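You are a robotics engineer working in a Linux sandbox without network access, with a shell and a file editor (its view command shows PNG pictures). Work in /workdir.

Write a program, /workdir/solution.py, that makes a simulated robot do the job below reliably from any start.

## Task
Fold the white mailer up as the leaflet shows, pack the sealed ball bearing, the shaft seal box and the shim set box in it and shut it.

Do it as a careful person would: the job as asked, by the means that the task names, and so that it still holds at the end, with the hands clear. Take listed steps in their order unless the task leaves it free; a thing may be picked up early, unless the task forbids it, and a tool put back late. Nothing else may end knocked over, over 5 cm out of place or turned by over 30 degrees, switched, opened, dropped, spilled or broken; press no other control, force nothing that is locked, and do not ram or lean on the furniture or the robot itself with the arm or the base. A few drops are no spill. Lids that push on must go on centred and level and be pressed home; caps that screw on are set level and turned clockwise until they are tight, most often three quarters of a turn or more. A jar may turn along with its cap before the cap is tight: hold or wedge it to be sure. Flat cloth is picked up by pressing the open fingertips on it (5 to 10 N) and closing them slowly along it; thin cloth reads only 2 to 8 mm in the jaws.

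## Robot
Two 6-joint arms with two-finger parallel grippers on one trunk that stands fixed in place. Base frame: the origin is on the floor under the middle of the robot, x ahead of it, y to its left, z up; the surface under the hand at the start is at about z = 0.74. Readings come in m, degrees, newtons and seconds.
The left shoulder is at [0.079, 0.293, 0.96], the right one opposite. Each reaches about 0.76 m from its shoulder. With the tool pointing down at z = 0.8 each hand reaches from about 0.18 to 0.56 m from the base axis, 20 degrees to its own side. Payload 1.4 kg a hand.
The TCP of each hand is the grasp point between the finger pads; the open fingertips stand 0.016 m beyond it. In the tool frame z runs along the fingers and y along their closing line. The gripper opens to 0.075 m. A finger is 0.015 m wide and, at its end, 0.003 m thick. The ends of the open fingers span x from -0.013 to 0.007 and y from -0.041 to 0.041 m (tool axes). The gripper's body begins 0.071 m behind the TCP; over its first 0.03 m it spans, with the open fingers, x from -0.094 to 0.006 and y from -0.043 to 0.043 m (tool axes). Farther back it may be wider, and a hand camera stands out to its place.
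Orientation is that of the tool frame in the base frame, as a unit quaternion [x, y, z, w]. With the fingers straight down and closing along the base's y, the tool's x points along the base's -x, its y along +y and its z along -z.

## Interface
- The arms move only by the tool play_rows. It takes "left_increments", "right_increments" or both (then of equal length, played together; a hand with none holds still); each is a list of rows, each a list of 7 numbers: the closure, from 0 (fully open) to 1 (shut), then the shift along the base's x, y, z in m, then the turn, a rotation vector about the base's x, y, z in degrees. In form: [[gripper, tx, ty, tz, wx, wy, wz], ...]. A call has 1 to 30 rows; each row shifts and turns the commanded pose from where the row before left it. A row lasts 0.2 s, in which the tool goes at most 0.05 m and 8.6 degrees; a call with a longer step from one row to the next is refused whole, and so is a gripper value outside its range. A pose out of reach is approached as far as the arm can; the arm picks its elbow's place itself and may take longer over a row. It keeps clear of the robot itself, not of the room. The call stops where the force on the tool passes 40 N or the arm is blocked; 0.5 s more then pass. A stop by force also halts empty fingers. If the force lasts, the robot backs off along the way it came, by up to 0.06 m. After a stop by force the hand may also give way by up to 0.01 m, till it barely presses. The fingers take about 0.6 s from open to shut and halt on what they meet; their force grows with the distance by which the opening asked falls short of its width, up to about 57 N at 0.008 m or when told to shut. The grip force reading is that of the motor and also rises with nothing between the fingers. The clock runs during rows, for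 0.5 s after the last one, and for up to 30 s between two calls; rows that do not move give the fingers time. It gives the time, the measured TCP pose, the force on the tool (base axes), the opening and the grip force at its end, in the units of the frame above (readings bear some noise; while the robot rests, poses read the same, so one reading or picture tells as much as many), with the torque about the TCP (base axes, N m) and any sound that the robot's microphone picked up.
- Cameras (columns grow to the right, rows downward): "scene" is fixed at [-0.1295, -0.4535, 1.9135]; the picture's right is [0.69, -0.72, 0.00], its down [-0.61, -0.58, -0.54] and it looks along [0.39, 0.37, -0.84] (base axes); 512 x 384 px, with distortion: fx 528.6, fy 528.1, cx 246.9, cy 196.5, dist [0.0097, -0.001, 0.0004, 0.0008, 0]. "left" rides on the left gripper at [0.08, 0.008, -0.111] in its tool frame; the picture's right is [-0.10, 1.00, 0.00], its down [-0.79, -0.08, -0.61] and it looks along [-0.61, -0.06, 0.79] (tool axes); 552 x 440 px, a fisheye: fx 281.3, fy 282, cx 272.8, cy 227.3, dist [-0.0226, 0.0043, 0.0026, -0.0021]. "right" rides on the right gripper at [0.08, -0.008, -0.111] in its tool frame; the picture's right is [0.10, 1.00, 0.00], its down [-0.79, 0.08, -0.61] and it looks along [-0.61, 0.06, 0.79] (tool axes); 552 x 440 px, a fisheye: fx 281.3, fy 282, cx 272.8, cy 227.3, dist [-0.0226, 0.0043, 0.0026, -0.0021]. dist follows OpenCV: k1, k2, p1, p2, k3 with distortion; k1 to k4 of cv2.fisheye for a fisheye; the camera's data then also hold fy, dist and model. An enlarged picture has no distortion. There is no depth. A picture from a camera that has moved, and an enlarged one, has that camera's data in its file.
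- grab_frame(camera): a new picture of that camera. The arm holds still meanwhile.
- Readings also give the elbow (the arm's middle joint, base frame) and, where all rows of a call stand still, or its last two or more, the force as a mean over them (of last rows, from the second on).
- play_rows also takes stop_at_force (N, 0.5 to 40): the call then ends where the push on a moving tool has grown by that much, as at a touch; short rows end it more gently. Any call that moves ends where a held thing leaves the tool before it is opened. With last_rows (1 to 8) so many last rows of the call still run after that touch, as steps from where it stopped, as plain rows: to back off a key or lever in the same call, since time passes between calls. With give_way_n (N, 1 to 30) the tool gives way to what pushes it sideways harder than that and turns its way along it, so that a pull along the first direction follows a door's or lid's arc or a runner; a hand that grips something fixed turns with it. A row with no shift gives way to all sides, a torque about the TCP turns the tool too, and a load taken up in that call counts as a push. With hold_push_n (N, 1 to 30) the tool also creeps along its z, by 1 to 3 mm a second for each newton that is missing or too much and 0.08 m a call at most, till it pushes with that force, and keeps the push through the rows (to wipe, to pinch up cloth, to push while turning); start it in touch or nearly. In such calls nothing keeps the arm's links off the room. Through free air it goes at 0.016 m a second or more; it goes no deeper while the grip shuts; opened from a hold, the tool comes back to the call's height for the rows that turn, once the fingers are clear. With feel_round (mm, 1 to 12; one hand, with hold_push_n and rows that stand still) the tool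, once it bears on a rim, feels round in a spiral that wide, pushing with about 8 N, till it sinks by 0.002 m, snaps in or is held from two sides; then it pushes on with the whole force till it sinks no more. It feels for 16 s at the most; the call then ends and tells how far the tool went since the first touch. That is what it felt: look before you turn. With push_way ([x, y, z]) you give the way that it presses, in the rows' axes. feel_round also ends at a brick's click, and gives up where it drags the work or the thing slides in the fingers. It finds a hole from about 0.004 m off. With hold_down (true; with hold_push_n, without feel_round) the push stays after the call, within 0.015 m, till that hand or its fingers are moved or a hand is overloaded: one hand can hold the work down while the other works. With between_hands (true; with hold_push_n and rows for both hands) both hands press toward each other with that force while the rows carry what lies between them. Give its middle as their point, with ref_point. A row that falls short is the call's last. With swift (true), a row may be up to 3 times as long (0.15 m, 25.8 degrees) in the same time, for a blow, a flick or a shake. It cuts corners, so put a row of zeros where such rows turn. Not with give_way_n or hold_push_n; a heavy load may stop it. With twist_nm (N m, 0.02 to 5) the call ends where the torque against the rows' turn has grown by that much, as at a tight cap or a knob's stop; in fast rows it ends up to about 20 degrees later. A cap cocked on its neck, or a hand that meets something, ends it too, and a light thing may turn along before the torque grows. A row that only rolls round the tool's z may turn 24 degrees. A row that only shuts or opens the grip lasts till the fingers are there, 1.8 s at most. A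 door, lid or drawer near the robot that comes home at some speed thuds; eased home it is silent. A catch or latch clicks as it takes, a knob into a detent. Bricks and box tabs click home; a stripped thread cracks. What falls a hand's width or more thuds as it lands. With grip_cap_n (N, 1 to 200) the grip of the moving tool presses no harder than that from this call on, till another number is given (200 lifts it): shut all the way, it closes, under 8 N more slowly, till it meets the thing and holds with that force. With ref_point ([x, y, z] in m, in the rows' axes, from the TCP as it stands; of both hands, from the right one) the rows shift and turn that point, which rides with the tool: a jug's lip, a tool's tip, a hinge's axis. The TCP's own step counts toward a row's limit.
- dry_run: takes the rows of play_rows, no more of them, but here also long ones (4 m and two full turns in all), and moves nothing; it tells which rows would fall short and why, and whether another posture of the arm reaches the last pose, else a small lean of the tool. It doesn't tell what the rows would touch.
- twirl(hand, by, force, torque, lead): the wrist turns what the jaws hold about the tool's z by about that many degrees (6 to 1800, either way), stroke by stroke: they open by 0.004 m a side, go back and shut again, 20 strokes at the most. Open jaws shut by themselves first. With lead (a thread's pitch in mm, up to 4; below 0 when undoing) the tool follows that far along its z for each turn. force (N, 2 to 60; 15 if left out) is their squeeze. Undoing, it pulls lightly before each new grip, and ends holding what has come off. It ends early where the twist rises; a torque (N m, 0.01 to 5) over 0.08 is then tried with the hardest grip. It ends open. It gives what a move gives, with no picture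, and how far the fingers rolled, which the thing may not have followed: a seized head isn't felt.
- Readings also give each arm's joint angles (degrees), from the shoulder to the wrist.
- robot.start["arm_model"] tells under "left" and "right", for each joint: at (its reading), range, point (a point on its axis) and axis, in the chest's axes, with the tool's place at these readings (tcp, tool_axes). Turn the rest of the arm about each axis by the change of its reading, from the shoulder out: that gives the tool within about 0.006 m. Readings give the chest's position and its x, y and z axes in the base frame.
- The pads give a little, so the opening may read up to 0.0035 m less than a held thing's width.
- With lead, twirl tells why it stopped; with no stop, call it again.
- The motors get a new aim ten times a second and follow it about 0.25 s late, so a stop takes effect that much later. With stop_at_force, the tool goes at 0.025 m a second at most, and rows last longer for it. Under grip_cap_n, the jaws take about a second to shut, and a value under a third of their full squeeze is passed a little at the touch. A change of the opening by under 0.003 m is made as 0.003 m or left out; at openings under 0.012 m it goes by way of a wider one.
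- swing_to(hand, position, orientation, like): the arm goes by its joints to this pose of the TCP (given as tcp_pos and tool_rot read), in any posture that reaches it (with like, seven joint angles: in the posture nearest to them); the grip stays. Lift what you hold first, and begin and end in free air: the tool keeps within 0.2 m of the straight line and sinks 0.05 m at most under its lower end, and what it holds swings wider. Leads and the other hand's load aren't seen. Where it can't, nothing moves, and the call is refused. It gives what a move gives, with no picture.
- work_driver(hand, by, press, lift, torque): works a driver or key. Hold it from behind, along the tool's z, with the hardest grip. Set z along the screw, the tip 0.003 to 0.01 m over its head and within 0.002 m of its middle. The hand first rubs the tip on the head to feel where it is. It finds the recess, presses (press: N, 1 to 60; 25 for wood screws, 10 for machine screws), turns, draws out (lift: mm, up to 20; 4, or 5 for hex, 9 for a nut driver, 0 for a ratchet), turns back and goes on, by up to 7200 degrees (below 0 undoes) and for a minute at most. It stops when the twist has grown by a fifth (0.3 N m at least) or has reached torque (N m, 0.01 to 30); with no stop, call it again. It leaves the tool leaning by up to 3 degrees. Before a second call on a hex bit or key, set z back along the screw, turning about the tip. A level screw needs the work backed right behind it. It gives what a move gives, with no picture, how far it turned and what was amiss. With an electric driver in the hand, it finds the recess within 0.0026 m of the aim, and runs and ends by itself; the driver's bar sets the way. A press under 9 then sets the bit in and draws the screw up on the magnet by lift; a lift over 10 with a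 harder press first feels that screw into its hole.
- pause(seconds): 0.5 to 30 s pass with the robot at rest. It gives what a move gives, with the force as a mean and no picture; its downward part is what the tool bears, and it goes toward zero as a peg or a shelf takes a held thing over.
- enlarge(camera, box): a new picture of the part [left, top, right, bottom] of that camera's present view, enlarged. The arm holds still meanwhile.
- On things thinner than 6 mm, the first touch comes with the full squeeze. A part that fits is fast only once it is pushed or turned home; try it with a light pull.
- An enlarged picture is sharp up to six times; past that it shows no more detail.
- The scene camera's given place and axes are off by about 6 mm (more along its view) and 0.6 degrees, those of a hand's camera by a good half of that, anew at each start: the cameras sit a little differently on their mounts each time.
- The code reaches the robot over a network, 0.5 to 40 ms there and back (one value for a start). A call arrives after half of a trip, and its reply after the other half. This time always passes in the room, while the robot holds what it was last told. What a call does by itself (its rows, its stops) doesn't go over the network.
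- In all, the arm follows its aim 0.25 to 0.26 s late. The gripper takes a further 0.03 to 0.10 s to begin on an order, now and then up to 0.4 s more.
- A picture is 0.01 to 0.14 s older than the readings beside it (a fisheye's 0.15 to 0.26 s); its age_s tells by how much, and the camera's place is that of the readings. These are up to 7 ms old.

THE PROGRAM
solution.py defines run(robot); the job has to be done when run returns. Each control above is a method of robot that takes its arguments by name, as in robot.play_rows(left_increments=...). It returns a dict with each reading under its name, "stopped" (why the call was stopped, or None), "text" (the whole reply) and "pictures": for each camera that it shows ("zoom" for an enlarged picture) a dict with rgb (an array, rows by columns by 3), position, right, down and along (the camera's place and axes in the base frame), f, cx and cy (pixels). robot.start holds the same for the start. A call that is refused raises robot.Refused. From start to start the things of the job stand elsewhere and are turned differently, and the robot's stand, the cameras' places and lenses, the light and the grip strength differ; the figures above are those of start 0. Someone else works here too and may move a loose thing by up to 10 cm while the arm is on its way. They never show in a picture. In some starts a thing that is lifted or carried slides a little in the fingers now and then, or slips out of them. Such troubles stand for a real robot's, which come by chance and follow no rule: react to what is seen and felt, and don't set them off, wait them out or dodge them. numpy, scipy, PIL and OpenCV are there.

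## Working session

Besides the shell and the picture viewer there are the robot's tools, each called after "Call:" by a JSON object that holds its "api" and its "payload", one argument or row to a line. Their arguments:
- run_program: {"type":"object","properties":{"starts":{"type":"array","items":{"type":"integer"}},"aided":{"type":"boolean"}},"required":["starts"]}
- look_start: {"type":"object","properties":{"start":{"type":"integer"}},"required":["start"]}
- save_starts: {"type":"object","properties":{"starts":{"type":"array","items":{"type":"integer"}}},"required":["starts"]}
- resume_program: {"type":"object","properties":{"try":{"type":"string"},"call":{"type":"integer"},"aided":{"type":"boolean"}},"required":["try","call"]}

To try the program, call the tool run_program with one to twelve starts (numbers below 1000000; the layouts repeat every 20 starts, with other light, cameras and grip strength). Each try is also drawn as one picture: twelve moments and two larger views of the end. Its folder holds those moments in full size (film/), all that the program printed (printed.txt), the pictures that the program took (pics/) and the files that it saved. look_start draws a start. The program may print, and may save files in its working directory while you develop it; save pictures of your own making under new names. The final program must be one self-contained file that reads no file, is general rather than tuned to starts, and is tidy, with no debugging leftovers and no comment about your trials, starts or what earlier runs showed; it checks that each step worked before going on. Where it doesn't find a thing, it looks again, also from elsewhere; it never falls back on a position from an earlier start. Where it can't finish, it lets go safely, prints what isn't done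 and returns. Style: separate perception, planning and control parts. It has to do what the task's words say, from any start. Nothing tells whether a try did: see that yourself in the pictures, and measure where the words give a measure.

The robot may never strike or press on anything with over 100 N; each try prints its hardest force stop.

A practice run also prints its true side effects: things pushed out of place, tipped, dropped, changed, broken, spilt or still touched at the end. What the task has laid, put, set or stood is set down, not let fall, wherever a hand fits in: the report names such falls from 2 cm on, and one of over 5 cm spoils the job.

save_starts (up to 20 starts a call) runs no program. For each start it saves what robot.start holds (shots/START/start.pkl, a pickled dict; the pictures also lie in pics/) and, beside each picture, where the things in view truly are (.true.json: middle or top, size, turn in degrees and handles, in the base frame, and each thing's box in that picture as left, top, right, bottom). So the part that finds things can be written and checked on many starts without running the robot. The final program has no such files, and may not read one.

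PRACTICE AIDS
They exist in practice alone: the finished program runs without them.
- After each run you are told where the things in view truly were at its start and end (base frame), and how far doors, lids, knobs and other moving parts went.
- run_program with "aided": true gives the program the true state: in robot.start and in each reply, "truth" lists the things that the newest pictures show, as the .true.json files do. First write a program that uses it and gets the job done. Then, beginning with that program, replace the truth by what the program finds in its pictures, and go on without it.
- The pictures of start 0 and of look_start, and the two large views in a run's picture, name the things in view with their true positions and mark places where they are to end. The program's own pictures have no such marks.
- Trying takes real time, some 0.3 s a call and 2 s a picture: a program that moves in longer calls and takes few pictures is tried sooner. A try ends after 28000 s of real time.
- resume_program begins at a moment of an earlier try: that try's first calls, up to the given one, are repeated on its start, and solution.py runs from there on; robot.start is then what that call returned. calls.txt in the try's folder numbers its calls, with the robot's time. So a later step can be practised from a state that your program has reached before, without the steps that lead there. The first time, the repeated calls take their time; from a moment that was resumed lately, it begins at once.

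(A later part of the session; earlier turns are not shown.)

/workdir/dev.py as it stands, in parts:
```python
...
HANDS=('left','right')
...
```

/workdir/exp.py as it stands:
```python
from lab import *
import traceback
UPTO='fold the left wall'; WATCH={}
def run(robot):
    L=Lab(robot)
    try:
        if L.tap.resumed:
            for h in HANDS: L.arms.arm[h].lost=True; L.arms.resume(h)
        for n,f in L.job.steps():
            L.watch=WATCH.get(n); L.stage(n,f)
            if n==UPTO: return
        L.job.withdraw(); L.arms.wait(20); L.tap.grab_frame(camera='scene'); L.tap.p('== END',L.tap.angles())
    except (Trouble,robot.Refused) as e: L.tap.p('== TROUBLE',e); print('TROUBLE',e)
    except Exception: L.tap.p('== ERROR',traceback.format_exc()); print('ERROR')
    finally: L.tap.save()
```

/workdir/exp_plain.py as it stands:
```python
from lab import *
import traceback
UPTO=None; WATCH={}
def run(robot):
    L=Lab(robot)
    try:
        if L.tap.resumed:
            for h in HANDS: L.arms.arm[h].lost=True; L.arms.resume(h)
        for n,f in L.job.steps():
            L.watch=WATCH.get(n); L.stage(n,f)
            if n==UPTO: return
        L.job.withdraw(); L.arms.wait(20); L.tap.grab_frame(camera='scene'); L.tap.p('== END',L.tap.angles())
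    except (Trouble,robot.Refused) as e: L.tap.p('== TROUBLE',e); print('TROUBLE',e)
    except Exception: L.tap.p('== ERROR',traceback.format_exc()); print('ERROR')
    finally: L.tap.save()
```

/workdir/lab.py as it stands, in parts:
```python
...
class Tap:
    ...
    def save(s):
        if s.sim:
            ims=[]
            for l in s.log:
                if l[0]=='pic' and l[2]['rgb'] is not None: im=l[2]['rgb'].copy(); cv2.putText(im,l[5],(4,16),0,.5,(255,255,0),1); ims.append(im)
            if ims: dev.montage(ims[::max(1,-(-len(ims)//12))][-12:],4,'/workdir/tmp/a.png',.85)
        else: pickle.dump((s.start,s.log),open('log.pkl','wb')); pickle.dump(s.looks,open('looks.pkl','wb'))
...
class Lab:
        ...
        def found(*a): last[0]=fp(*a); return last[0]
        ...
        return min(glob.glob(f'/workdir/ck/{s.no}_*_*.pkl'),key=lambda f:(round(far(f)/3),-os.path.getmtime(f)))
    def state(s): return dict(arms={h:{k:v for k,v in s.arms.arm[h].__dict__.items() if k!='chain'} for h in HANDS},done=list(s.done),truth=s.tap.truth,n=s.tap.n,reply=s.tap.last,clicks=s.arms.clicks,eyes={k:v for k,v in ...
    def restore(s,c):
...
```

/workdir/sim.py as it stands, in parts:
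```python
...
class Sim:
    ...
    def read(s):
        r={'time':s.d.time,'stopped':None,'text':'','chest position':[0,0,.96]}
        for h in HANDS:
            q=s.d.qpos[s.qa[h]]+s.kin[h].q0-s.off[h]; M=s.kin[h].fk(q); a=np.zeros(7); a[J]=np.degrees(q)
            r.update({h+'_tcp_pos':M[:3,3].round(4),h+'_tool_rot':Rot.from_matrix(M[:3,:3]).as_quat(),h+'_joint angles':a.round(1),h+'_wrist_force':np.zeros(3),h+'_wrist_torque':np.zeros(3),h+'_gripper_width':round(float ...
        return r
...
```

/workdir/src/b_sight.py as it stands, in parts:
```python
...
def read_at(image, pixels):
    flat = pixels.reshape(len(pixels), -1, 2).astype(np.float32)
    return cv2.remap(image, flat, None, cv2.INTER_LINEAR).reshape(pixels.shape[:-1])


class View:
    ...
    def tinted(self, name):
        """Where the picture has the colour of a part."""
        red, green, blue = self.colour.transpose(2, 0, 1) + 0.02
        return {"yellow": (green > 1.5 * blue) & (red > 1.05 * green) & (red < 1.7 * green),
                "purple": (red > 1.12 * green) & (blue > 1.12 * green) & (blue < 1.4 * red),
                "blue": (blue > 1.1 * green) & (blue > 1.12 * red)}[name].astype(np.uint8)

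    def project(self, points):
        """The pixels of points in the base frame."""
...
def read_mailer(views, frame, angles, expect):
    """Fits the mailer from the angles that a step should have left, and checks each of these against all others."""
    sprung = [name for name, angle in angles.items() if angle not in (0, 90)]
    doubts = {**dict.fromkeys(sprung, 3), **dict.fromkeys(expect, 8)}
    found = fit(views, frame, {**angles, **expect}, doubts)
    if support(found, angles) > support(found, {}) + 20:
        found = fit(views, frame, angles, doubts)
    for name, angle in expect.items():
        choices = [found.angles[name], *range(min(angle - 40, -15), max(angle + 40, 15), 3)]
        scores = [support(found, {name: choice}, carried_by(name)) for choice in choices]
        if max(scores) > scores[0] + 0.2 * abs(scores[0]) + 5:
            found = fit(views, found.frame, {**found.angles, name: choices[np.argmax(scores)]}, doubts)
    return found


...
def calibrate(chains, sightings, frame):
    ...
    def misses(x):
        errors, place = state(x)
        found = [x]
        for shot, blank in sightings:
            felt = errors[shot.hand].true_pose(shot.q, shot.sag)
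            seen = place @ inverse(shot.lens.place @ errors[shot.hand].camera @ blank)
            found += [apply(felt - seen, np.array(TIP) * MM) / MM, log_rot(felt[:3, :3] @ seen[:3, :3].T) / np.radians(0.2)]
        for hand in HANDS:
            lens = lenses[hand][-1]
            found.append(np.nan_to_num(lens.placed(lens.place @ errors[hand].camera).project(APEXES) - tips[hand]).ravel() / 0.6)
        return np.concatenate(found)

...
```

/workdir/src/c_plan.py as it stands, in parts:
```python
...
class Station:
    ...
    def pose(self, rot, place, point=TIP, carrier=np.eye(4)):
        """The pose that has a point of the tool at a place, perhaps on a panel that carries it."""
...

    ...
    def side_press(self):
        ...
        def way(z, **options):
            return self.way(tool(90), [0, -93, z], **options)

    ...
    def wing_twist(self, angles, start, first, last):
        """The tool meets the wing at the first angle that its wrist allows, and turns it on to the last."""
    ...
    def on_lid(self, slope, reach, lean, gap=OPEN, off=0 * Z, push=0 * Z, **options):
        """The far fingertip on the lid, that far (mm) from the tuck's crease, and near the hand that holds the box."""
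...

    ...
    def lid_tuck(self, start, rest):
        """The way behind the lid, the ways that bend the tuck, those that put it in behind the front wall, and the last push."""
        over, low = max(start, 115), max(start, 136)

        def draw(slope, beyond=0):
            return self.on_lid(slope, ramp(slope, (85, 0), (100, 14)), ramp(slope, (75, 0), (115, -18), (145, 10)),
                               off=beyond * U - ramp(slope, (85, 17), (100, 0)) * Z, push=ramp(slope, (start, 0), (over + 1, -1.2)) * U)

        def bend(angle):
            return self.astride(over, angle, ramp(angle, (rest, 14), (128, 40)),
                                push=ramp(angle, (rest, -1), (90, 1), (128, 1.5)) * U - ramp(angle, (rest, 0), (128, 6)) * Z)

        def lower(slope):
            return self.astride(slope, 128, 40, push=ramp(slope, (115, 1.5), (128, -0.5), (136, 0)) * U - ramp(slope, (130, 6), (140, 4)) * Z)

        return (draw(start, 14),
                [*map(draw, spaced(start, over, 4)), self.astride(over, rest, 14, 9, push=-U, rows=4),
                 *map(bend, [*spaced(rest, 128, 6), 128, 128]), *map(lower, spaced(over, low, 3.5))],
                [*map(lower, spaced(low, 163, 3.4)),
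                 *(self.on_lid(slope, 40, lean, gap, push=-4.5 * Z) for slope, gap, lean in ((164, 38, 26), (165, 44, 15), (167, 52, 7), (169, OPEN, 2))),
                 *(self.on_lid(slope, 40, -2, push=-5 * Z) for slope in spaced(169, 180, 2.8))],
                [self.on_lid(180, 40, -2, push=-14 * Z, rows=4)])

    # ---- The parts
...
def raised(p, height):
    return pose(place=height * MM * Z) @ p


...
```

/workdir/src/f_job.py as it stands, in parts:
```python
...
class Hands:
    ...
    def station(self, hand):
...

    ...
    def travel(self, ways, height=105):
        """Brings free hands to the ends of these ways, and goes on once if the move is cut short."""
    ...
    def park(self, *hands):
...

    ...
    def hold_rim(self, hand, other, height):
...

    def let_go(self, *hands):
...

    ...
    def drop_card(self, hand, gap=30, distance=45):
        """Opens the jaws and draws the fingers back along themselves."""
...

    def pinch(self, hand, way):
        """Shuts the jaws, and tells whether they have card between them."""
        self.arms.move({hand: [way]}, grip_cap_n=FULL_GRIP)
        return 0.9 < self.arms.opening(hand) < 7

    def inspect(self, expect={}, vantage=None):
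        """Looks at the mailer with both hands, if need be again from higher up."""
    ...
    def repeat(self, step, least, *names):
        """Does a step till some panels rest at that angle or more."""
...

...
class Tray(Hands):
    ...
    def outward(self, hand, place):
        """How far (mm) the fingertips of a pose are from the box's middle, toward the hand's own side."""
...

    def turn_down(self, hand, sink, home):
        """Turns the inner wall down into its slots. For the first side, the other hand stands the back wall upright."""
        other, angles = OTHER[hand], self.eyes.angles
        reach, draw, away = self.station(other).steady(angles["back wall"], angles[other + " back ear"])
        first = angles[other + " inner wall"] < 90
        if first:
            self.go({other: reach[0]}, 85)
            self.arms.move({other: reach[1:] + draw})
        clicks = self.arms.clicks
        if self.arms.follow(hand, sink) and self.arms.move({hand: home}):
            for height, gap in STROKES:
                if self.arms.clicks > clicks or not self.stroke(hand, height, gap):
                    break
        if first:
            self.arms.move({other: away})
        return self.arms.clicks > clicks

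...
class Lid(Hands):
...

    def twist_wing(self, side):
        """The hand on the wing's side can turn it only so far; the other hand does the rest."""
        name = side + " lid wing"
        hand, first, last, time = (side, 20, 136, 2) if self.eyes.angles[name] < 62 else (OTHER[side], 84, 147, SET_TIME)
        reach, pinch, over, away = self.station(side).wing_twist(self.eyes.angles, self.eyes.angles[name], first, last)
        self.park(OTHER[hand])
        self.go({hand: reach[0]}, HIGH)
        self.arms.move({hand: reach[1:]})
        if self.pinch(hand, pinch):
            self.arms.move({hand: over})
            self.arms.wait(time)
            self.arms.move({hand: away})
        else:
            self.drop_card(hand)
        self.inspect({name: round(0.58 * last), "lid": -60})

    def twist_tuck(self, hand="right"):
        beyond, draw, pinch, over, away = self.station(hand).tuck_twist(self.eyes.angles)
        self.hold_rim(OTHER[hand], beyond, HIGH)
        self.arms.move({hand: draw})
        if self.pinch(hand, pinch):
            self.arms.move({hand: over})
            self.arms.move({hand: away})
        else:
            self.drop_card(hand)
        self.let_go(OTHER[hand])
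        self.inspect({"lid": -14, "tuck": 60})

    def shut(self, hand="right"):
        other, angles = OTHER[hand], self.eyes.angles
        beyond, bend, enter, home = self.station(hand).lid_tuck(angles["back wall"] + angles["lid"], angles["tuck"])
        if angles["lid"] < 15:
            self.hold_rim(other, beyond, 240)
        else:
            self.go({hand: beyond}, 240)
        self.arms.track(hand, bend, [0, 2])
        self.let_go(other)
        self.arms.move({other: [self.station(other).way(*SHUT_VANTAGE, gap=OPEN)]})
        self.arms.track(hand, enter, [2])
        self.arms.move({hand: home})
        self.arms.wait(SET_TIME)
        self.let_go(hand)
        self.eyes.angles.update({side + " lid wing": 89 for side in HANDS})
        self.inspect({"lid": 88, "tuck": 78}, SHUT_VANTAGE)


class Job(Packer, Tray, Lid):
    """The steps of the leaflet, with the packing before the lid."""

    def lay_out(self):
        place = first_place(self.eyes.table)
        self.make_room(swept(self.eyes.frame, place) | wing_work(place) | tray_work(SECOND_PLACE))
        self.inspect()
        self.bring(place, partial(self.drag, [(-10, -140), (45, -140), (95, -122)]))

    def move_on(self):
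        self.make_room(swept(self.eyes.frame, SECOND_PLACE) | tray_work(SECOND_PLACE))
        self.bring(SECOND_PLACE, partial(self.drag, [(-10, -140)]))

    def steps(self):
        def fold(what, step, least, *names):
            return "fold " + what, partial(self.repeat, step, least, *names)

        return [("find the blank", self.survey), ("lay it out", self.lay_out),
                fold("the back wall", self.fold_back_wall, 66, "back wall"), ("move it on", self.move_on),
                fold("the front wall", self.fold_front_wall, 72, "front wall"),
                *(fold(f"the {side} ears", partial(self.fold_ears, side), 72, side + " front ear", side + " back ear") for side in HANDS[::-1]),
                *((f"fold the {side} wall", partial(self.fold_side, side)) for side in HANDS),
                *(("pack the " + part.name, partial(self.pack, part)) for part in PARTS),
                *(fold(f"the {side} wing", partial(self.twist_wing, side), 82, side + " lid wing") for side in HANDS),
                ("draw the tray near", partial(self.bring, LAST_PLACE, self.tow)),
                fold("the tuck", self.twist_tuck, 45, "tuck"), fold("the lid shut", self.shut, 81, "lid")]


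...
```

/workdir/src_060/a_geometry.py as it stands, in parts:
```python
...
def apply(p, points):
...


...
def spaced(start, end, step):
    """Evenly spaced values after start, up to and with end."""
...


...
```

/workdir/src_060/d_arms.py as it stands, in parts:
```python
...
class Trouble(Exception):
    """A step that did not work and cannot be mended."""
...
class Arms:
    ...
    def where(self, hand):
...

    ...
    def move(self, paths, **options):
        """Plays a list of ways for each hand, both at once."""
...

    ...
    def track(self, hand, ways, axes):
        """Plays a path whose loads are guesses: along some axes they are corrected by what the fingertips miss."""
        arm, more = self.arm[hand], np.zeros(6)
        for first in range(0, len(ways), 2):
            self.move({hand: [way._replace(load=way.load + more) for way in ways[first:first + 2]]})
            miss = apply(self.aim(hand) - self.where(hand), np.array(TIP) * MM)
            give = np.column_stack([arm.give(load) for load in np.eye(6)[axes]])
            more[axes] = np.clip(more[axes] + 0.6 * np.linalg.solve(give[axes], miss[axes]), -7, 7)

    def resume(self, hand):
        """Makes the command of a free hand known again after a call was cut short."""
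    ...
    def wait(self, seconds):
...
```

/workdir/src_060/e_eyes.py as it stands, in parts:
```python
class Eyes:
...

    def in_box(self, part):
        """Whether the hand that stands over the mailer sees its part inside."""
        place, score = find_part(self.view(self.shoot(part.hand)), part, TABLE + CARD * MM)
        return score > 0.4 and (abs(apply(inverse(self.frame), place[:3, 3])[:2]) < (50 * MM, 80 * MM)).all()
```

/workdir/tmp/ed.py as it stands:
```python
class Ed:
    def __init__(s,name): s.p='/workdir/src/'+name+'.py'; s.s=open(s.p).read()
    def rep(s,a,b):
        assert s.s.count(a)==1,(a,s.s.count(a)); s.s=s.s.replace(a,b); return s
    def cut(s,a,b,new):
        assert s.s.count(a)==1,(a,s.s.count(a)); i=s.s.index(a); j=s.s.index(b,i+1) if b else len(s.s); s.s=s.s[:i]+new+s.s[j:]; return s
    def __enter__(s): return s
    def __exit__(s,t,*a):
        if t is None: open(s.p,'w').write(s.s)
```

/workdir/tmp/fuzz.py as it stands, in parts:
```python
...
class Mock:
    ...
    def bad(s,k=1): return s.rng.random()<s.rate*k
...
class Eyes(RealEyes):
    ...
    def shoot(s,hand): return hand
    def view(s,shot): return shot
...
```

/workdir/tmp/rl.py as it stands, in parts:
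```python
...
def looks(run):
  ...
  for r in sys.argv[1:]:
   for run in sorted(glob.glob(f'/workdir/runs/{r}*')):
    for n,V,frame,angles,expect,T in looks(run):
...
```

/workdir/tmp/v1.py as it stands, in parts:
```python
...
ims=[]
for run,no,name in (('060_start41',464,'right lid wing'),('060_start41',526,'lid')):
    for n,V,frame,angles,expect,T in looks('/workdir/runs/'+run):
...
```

```bash
cd /workdir && python3 - <<'E'
import sys; sys.path.insert(0,'tmp')
from ed import Ed
with Ed('b_sight') as e:
    e.rep("choices = [found.angles[name], *range(min(angle - 40, -15), max(angle + 40, 15), 3)]","choices = [found.angles[name], *np.arange(min(0, angles[name], angle) - 12, max(0, angles[name], angle) + 12, 3)]")
    e.rep("0.2 * abs(scores[0]) + 5:","0.2 * abs(scores[0]) + 10:")
with Ed('c_plan') as e:
    e.rep("[0, -93, z]","[0, -90, z]")
    e.rep('''        """The way behind the lid, the ways that bend the tuck, those that put it in behind the front wall, and the last push."""''','''        """The way behind the lid, the ways that bend the tuck, and those that put it in behind the front wall."""''')
    e.rep('''for slope in spaced(169, 180, 2.8))],
                [self.on_lid(180, 40, -2, push=-14 * Z, rows=4)])
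''','''for slope in spaced(169, 180, 2.8))])

    def lid_press(self, force):
        return self.on_lid(180, 40, -2, push=-force * Z, rows=4)
''')
with Ed('d_arms') as e:
    e.rep('''        """Plays a path whose loads are guesses: along some axes they are corrected by what the fingertips miss."""''','''        """Plays a path whose loads are guesses, and tells whether the fingertips stayed near it.

        Along some axes the loads are corrected by what the fingertips miss."""''')
    e.rep('''np.array(TIP) * MM)
            give = np.column_stack''','''np.array(TIP) * MM)
            if np.linalg.norm(miss) > 27 * MM:
                return False
            give = np.column_stack''')
    e.rep('''miss[axes]), -7, 7)
''','''miss[axes]), -7, 7)
        return True
''')
with Ed('e_eyes') as e:
    e.rep('''    def in_box(self, part):''','''    def uncovered(self):
        """Whether the hands that stand over the mailer see the parts' colours in it. Purple is in the lid's print too."""
        inside = apply(self.frame, np.mgrid[-50:51:3, -80:81:3, 18:19].reshape(3, -1).T * MM)
        views = [self.view(self.shoot(hand)) for hand in HANDS]
        return sum(read_at(view.tinted(colour), view.project(inside)).sum() for view in views for colour in ("yellow", "blue")) > 100

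    def in_box(self, part):''')
with Ed('f_job') as e:
    e.cut('''    def twist_wing(self, side):''','''    def twist_tuck(''','''    def fold_wing(self, side):
        """The hand on the wing's side can turn it only so far; the other hand does the rest."""
        name = side + " lid wing"
        self.repeat(partial(self.twist_wing, side, side, 20, 136, 2), 62, name)
        self.eyes.angles[name] = min(self.eyes.angles[name], 77)
        self.repeat(partial(self.twist_wing, side, OTHER[side], 84, 147, SET_TIME), 80, name)

    def twist_wing(self, side, hand, first, last, time):
        name = side + " lid wing"
        reach, pinch, over, away = self.station(side).wing_twist(self.eyes.angles, self.eyes.angles[name], first, last)
        self.park(OTHER[hand])
        self.go({hand: reach[0]}, HIGH)
        self.arms.move({hand: reach[1:]})
        twisted = self.pinch(hand, pinch) and self.arms.move({hand: over})
        if twisted:
            self.arms.wait(time)
            self.arms.move({hand: away})
        else:
            self.drop_card(hand)
        self.inspect({name: 0.58 * last if twisted else self.eyes.angles[name], "lid": -60})

''')
    e.cut('''    def shut(self, hand="right"):''','''class Job(''','''    def tuck_in(self, hand):
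        """Draws the lid over with its tuck behind the front wall, and tells whether it stayed in the jaws."""
        other, angles = OTHER[hand], self.eyes.angles
        beyond, bend, enter = self.station(hand).lid_tuck(angles["back wall"] + angles["lid"], angles["tuck"])
        if angles["lid"] < 15:
            self.hold_rim(other, beyond, 240)
        else:
            self.go({hand: beyond}, 240)
        bent = self.arms.track(hand, bend, [0, 2])
        self.let_go(other)
        self.arms.move({other: [self.station(other).way(*SHUT_VANTAGE, gap=OPEN)]})
        return bent and self.arms.track(hand, enter, [2])

    def press_lid(self, hand):
        """Presses the lid home, and tells whether the finger on it came down to the rim."""
        for force in (14, 26):
            self.arms.move({hand: [self.station(hand).lid_press(force)]})
            if abs(apply(self.arms.where(hand) - self.arms.aim(hand), np.array(TIP) * MM)[2] + 2 * MM) < 7 * MM:
                self.arms.wait(SET_TIME)
                self.let_go(hand)
                return True
        return False

    def shut(self, hand="right"):
        """Shuts the lid, and tells whether it was felt to go home and is seen to stay there."""
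        if self.eyes.angles["lid"] > 70:
            self.go({hand: Way(raised(self.station(hand).lid_press(0).pose, 30), gap=OPEN)})
        home = (self.eyes.angles["lid"] > 70 or self.tuck_in(hand)) and self.press_lid(hand)
        if not home:
            self.drop_card(hand, OPEN, 60)
        self.travel({hand: self.station(hand).way(*SHUT_VANTAGE, gap=OPEN) for hand in HANDS})
        if self.eyes.uncovered():
            self.eyes.angles["lid"] = 45
            self.inspect({"lid": -7, "tuck": 70})
            return False
        self.eyes.angles.update({side + " lid wing": 89 for side in HANDS})
        self.inspect({"lid": 88, "tuck": 78}, SHUT_VANTAGE)
        return home and self.eyes.angles["lid"] > 81

    def close_lid(self):
        if not any(self.shut() for _ in range(TRIES + 1)):
            raise Trouble("the lid would not stay shut")


''')
    e.rep('''*(fold(f"the {side} wing", partial(self.twist_wing, side), 82, side + " lid wing") for side in HANDS),''','''*((f"fold the {side} wing", partial(self.fold_wing, side)) for side in HANDS),''')
    e.rep('''fold("the lid shut", self.shut, 81, "lid")]''','''("shut the lid", self.close_lid)]''')
    e.rep('''            for height, gap in STROKES:
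                if self.arms.clicks''','''            for height, gap in STROKES:
                self.eyes.frame = self.eyes.frame @ pose(place=SIGN[hand] * (self.outward(hand, self.arms.where(hand)) - 95) * MM * V)
                if self.arms.clicks''')
    e.rep('''between them."""
        self.eyes.frame = self.eyes.frame @ pose(place=SIGN[hand] * (self.outward(hand, self.arms.where(hand)) - 95) * MM * V)
''','''between them."""
''')
E
sed -n '/^def read_at/,/^$/p' src/b_sight.py; cat tmp/fuzz.py
```

```text
def read_at(image, pixels):
    flat = pixels.reshape(len(pixels), -1, 2).astype(np.float32)
    return cv2.remap(image, flat, None, cv2.INTER_LINEAR).reshape(pixels.shape[:-1])

"""runs the whole job on a kinematic mock with random mishaps, to catch plain errors. usage: fuzz.py first last rate [file]"""
import sys,glob,pickle,inspect,time,traceback
for _f in ([sys.argv[4]] if len(sys.argv)>4 else sorted(glob.glob('/workdir/src/[a-z]_*.py'))): exec(compile(open(_f).read(),_f,'exec'),globals())
import json
class Refused(Exception): pass
class Mock:
    Refused=Refused
    def __init__(s,k,rate):
        s.start=pickle.load(open(f'/workdir/shots/{k%20}/start.pkl','rb')); s.rng=np.random.default_rng(k); s.rate=rate; s.r={a:b for a,b in s.start.items() if a not in('pictures','truth')}; s.n=0; s.t=0
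        s.cmd={h:read_pose(s.start,h) for h in HANDS}
    def bad(s,k=1): return s.rng.random()<s.rate*k
    def play_rows(s,left_increments=None,right_increments=None,grip_cap_n=None):
        st=[f.function for f in inspect.stack(0)]; s.n+=1; r=dict(s.r,stopped=None,text='',heard=None)
        for h,rows in zip(HANDS,(left_increments,right_increments)):
            if rows is None: continue
            a=np.array(rows); assert a.shape[1]==7 and 1<=len(a)<=30 and np.isfinite(a).all() and (np.linalg.norm(a[:,1:4],axis=1)<=.05).all() and (np.linalg.norm(a[:,4:],axis=1)<=8.6).all() and (a[:,0]>=0).all() and (a[:,0]<=1).all(),a
            arm=s.arms.arm[h]; q=np.array(r[h+'_joint angles']); q[JOINTS]=np.degrees(arm.q)+(s.rng.normal(0,2,6) if s.bad(.1) else 0); P=arm.chain.forward(np.radians(q[JOINTS])); w=(1-a[-1,0])*75
            if w<1 and not s.bad():
                fr={f.function:f.frame.f_locals for f in inspect.stack(0)}
                w=next((f['part'].size[1]-1 for f in fr.values() if isinstance(f.get('part'),Part)),9.5 if 'turn_down' in fr else 2.2)
            r.update({h+'_joint angles':list(q),h+'_tcp_pos':list(P[:3,3]),h+'_tool_rot':list(Rotation.from_matrix(P[:3,:3]).as_quat()),h+'_gripper_width':w*MM}); n=len(rows)
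        s.t+=.2*n+.5
        if 'stroke' in st and not s.bad(3): r['heard']='click, click'
        k=s.rng.integers(1,n+1)
        if s.bad(.1): r['stopped']=r['text']=f'stopped in row {k} (left hand): '+s.rng.choice(['the held thing left the tool','the force on the tool passed its limit'])
        elif s.bad(.1): r['text']=f"right hand out of reach, approached as far as the arm can: row {k} (row {k}: the arm would meet the other arm; short by {s.rng.choice([.003,.02])} m and 3.0 degrees)"
        s.r=r; return r
    def swing_to(s,**k):
        if s.bad(): raise Refused('no')
        return dict(s.r,stopped=None,text='')
    def pause(s,seconds): assert .5<=seconds<=30; s.t+=seconds; return dict(s.r,stopped=None,text='')
RealEyes=Eyes; RealArms=Arms
class Arms(RealArms):
    def __init__(s,robot): super().__init__(robot); robot.arms=s
class Eyes(RealEyes):
    def __init__(s,arms):
        super().__init__(arms); s.m=arms.robot; s.T={}
        for f in glob.glob(f'/workdir/shots/{K%20}/pics/*.true.json'):
            d=json.load(open(f)); s.T.update({t['name']:t for t in (d if isinstance(d,list) else d['things'])})
        s.true={p:pose(rot_z(s.T[p.name]['yaw']),[*s.T[p.name]['centre'][:2],TABLE]) if p.name in s.T else pose(place=[.5,.3*SIGN[p.hand],TABLE]) for p in PARTS}
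    def shoot(s,hand): return hand
    def view(s,shot): return shot
    def sight_blank(s,shot): t=s.T['white mailer']; s.frame=pose(rot_z(t['yaw']+90),[*t['centre'][:2],TABLE]); return np.eye(4)
    def learn(s,x): s.table=(GROUND[...,0]>170)&(GROUND[...,0]<660)&(GROUND[...,1]>-420); [s.sight(p,[]) for p in PARTS]; return not s.m.bad()
    def look(s,expect):
        if s.m.bad(): return False
        if not s.m.bad(2): s.angles={**s.angles,**expect}
        s.frame=s.frame@pose(rot_z(s.m.rng.normal(0,1)),[*s.m.rng.normal(0,.002,2),0]); return True
    def sight(s,part,views):
        if s.m.bad(): return False
        if inspect.stack(0)[1].function=='make_room': s.true[part]=pose(place=[*s.arms.where(part.hand)[:2,3],TABLE])
        s.parts[part]=s.true[part]; return True
    def askew(s,part): return s.m.rng.normal(0,.002,3)*[1,1,0]
    def in_box(s,part): return not s.m.bad()
for K in range(int(sys.argv[1]),int(sys.argv[2])+1):
    m=Mock(K,float(sys.argv[3])); t=time.time()
    try: run(m)
    except Exception: print(traceback.format_exc()[-900:])
    print(K,m.n,'calls',round(m.t),'s',round(time.time()-t))
```

```bash
cd /workdir && python3 - <<'E'
import sys; sys.path.insert(0,'tmp')
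from ed import Ed
with Ed('f_job') as e:
    e.rep('''            self.eyes.angles["lid"] = 45
''','''            self.eyes.angles["lid"] = 55  # it may stand anywhere between upright and its tuck on the rim
''')
s=open('tmp/fuzz.py').read()
s=s.replace("    def in_box(s,part): return not s.m.bad()","    def in_box(s,part): return not s.m.bad()\n    def uncovered(s): return s.m.bad(4)")
open('tmp/fuzz.py','w').write(s)
s=open('lab.py').read()
s=s.replace("'askew','in_box','last'","'askew','in_box','uncovered','last'")
open('lab.py','w').write(s)
E
python3 tmp/fuzz.py 0 0 0; python3 tmp/fuzz.py 2 7 .08; cat > tmp/v5.py <<'E'
import sys; sys.path.insert(0,'/workdir/tmp')
from rl import *
for run in ('060_start41','060_start43'):
    for n,V,frame,angles,expect,T in looks('/workdir/runs/'+run):
        if expect.get('lid')==88:
            e=Eyes(None); e.frame=frame; e.shoot=lambda h:V[HANDS.index(h)]; e.view=lambda v:v; print(run,e.uncovered())
E
python3 tmp/v5.py; cp exp_plain.py exp.py; rm -rf src_069; cp -r src src_069
```

```text
The mailer is packed and shut.
0 322 calls 796 s 6
The mailer is packed and shut.
2 462 calls 1094 s 10
The mailer is packed and shut.
3 421 calls 1026 s 8
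The mailer is packed and shut.
4 397 calls 978 s 9
The mailer is packed and shut.
5 334 calls 824 s 7
The mailer is packed and shut.
6 349 calls 861 s 7
The mailer is packed and shut.
7 416 calls 1008 s 12
060_start41 True
060_start43 False
```

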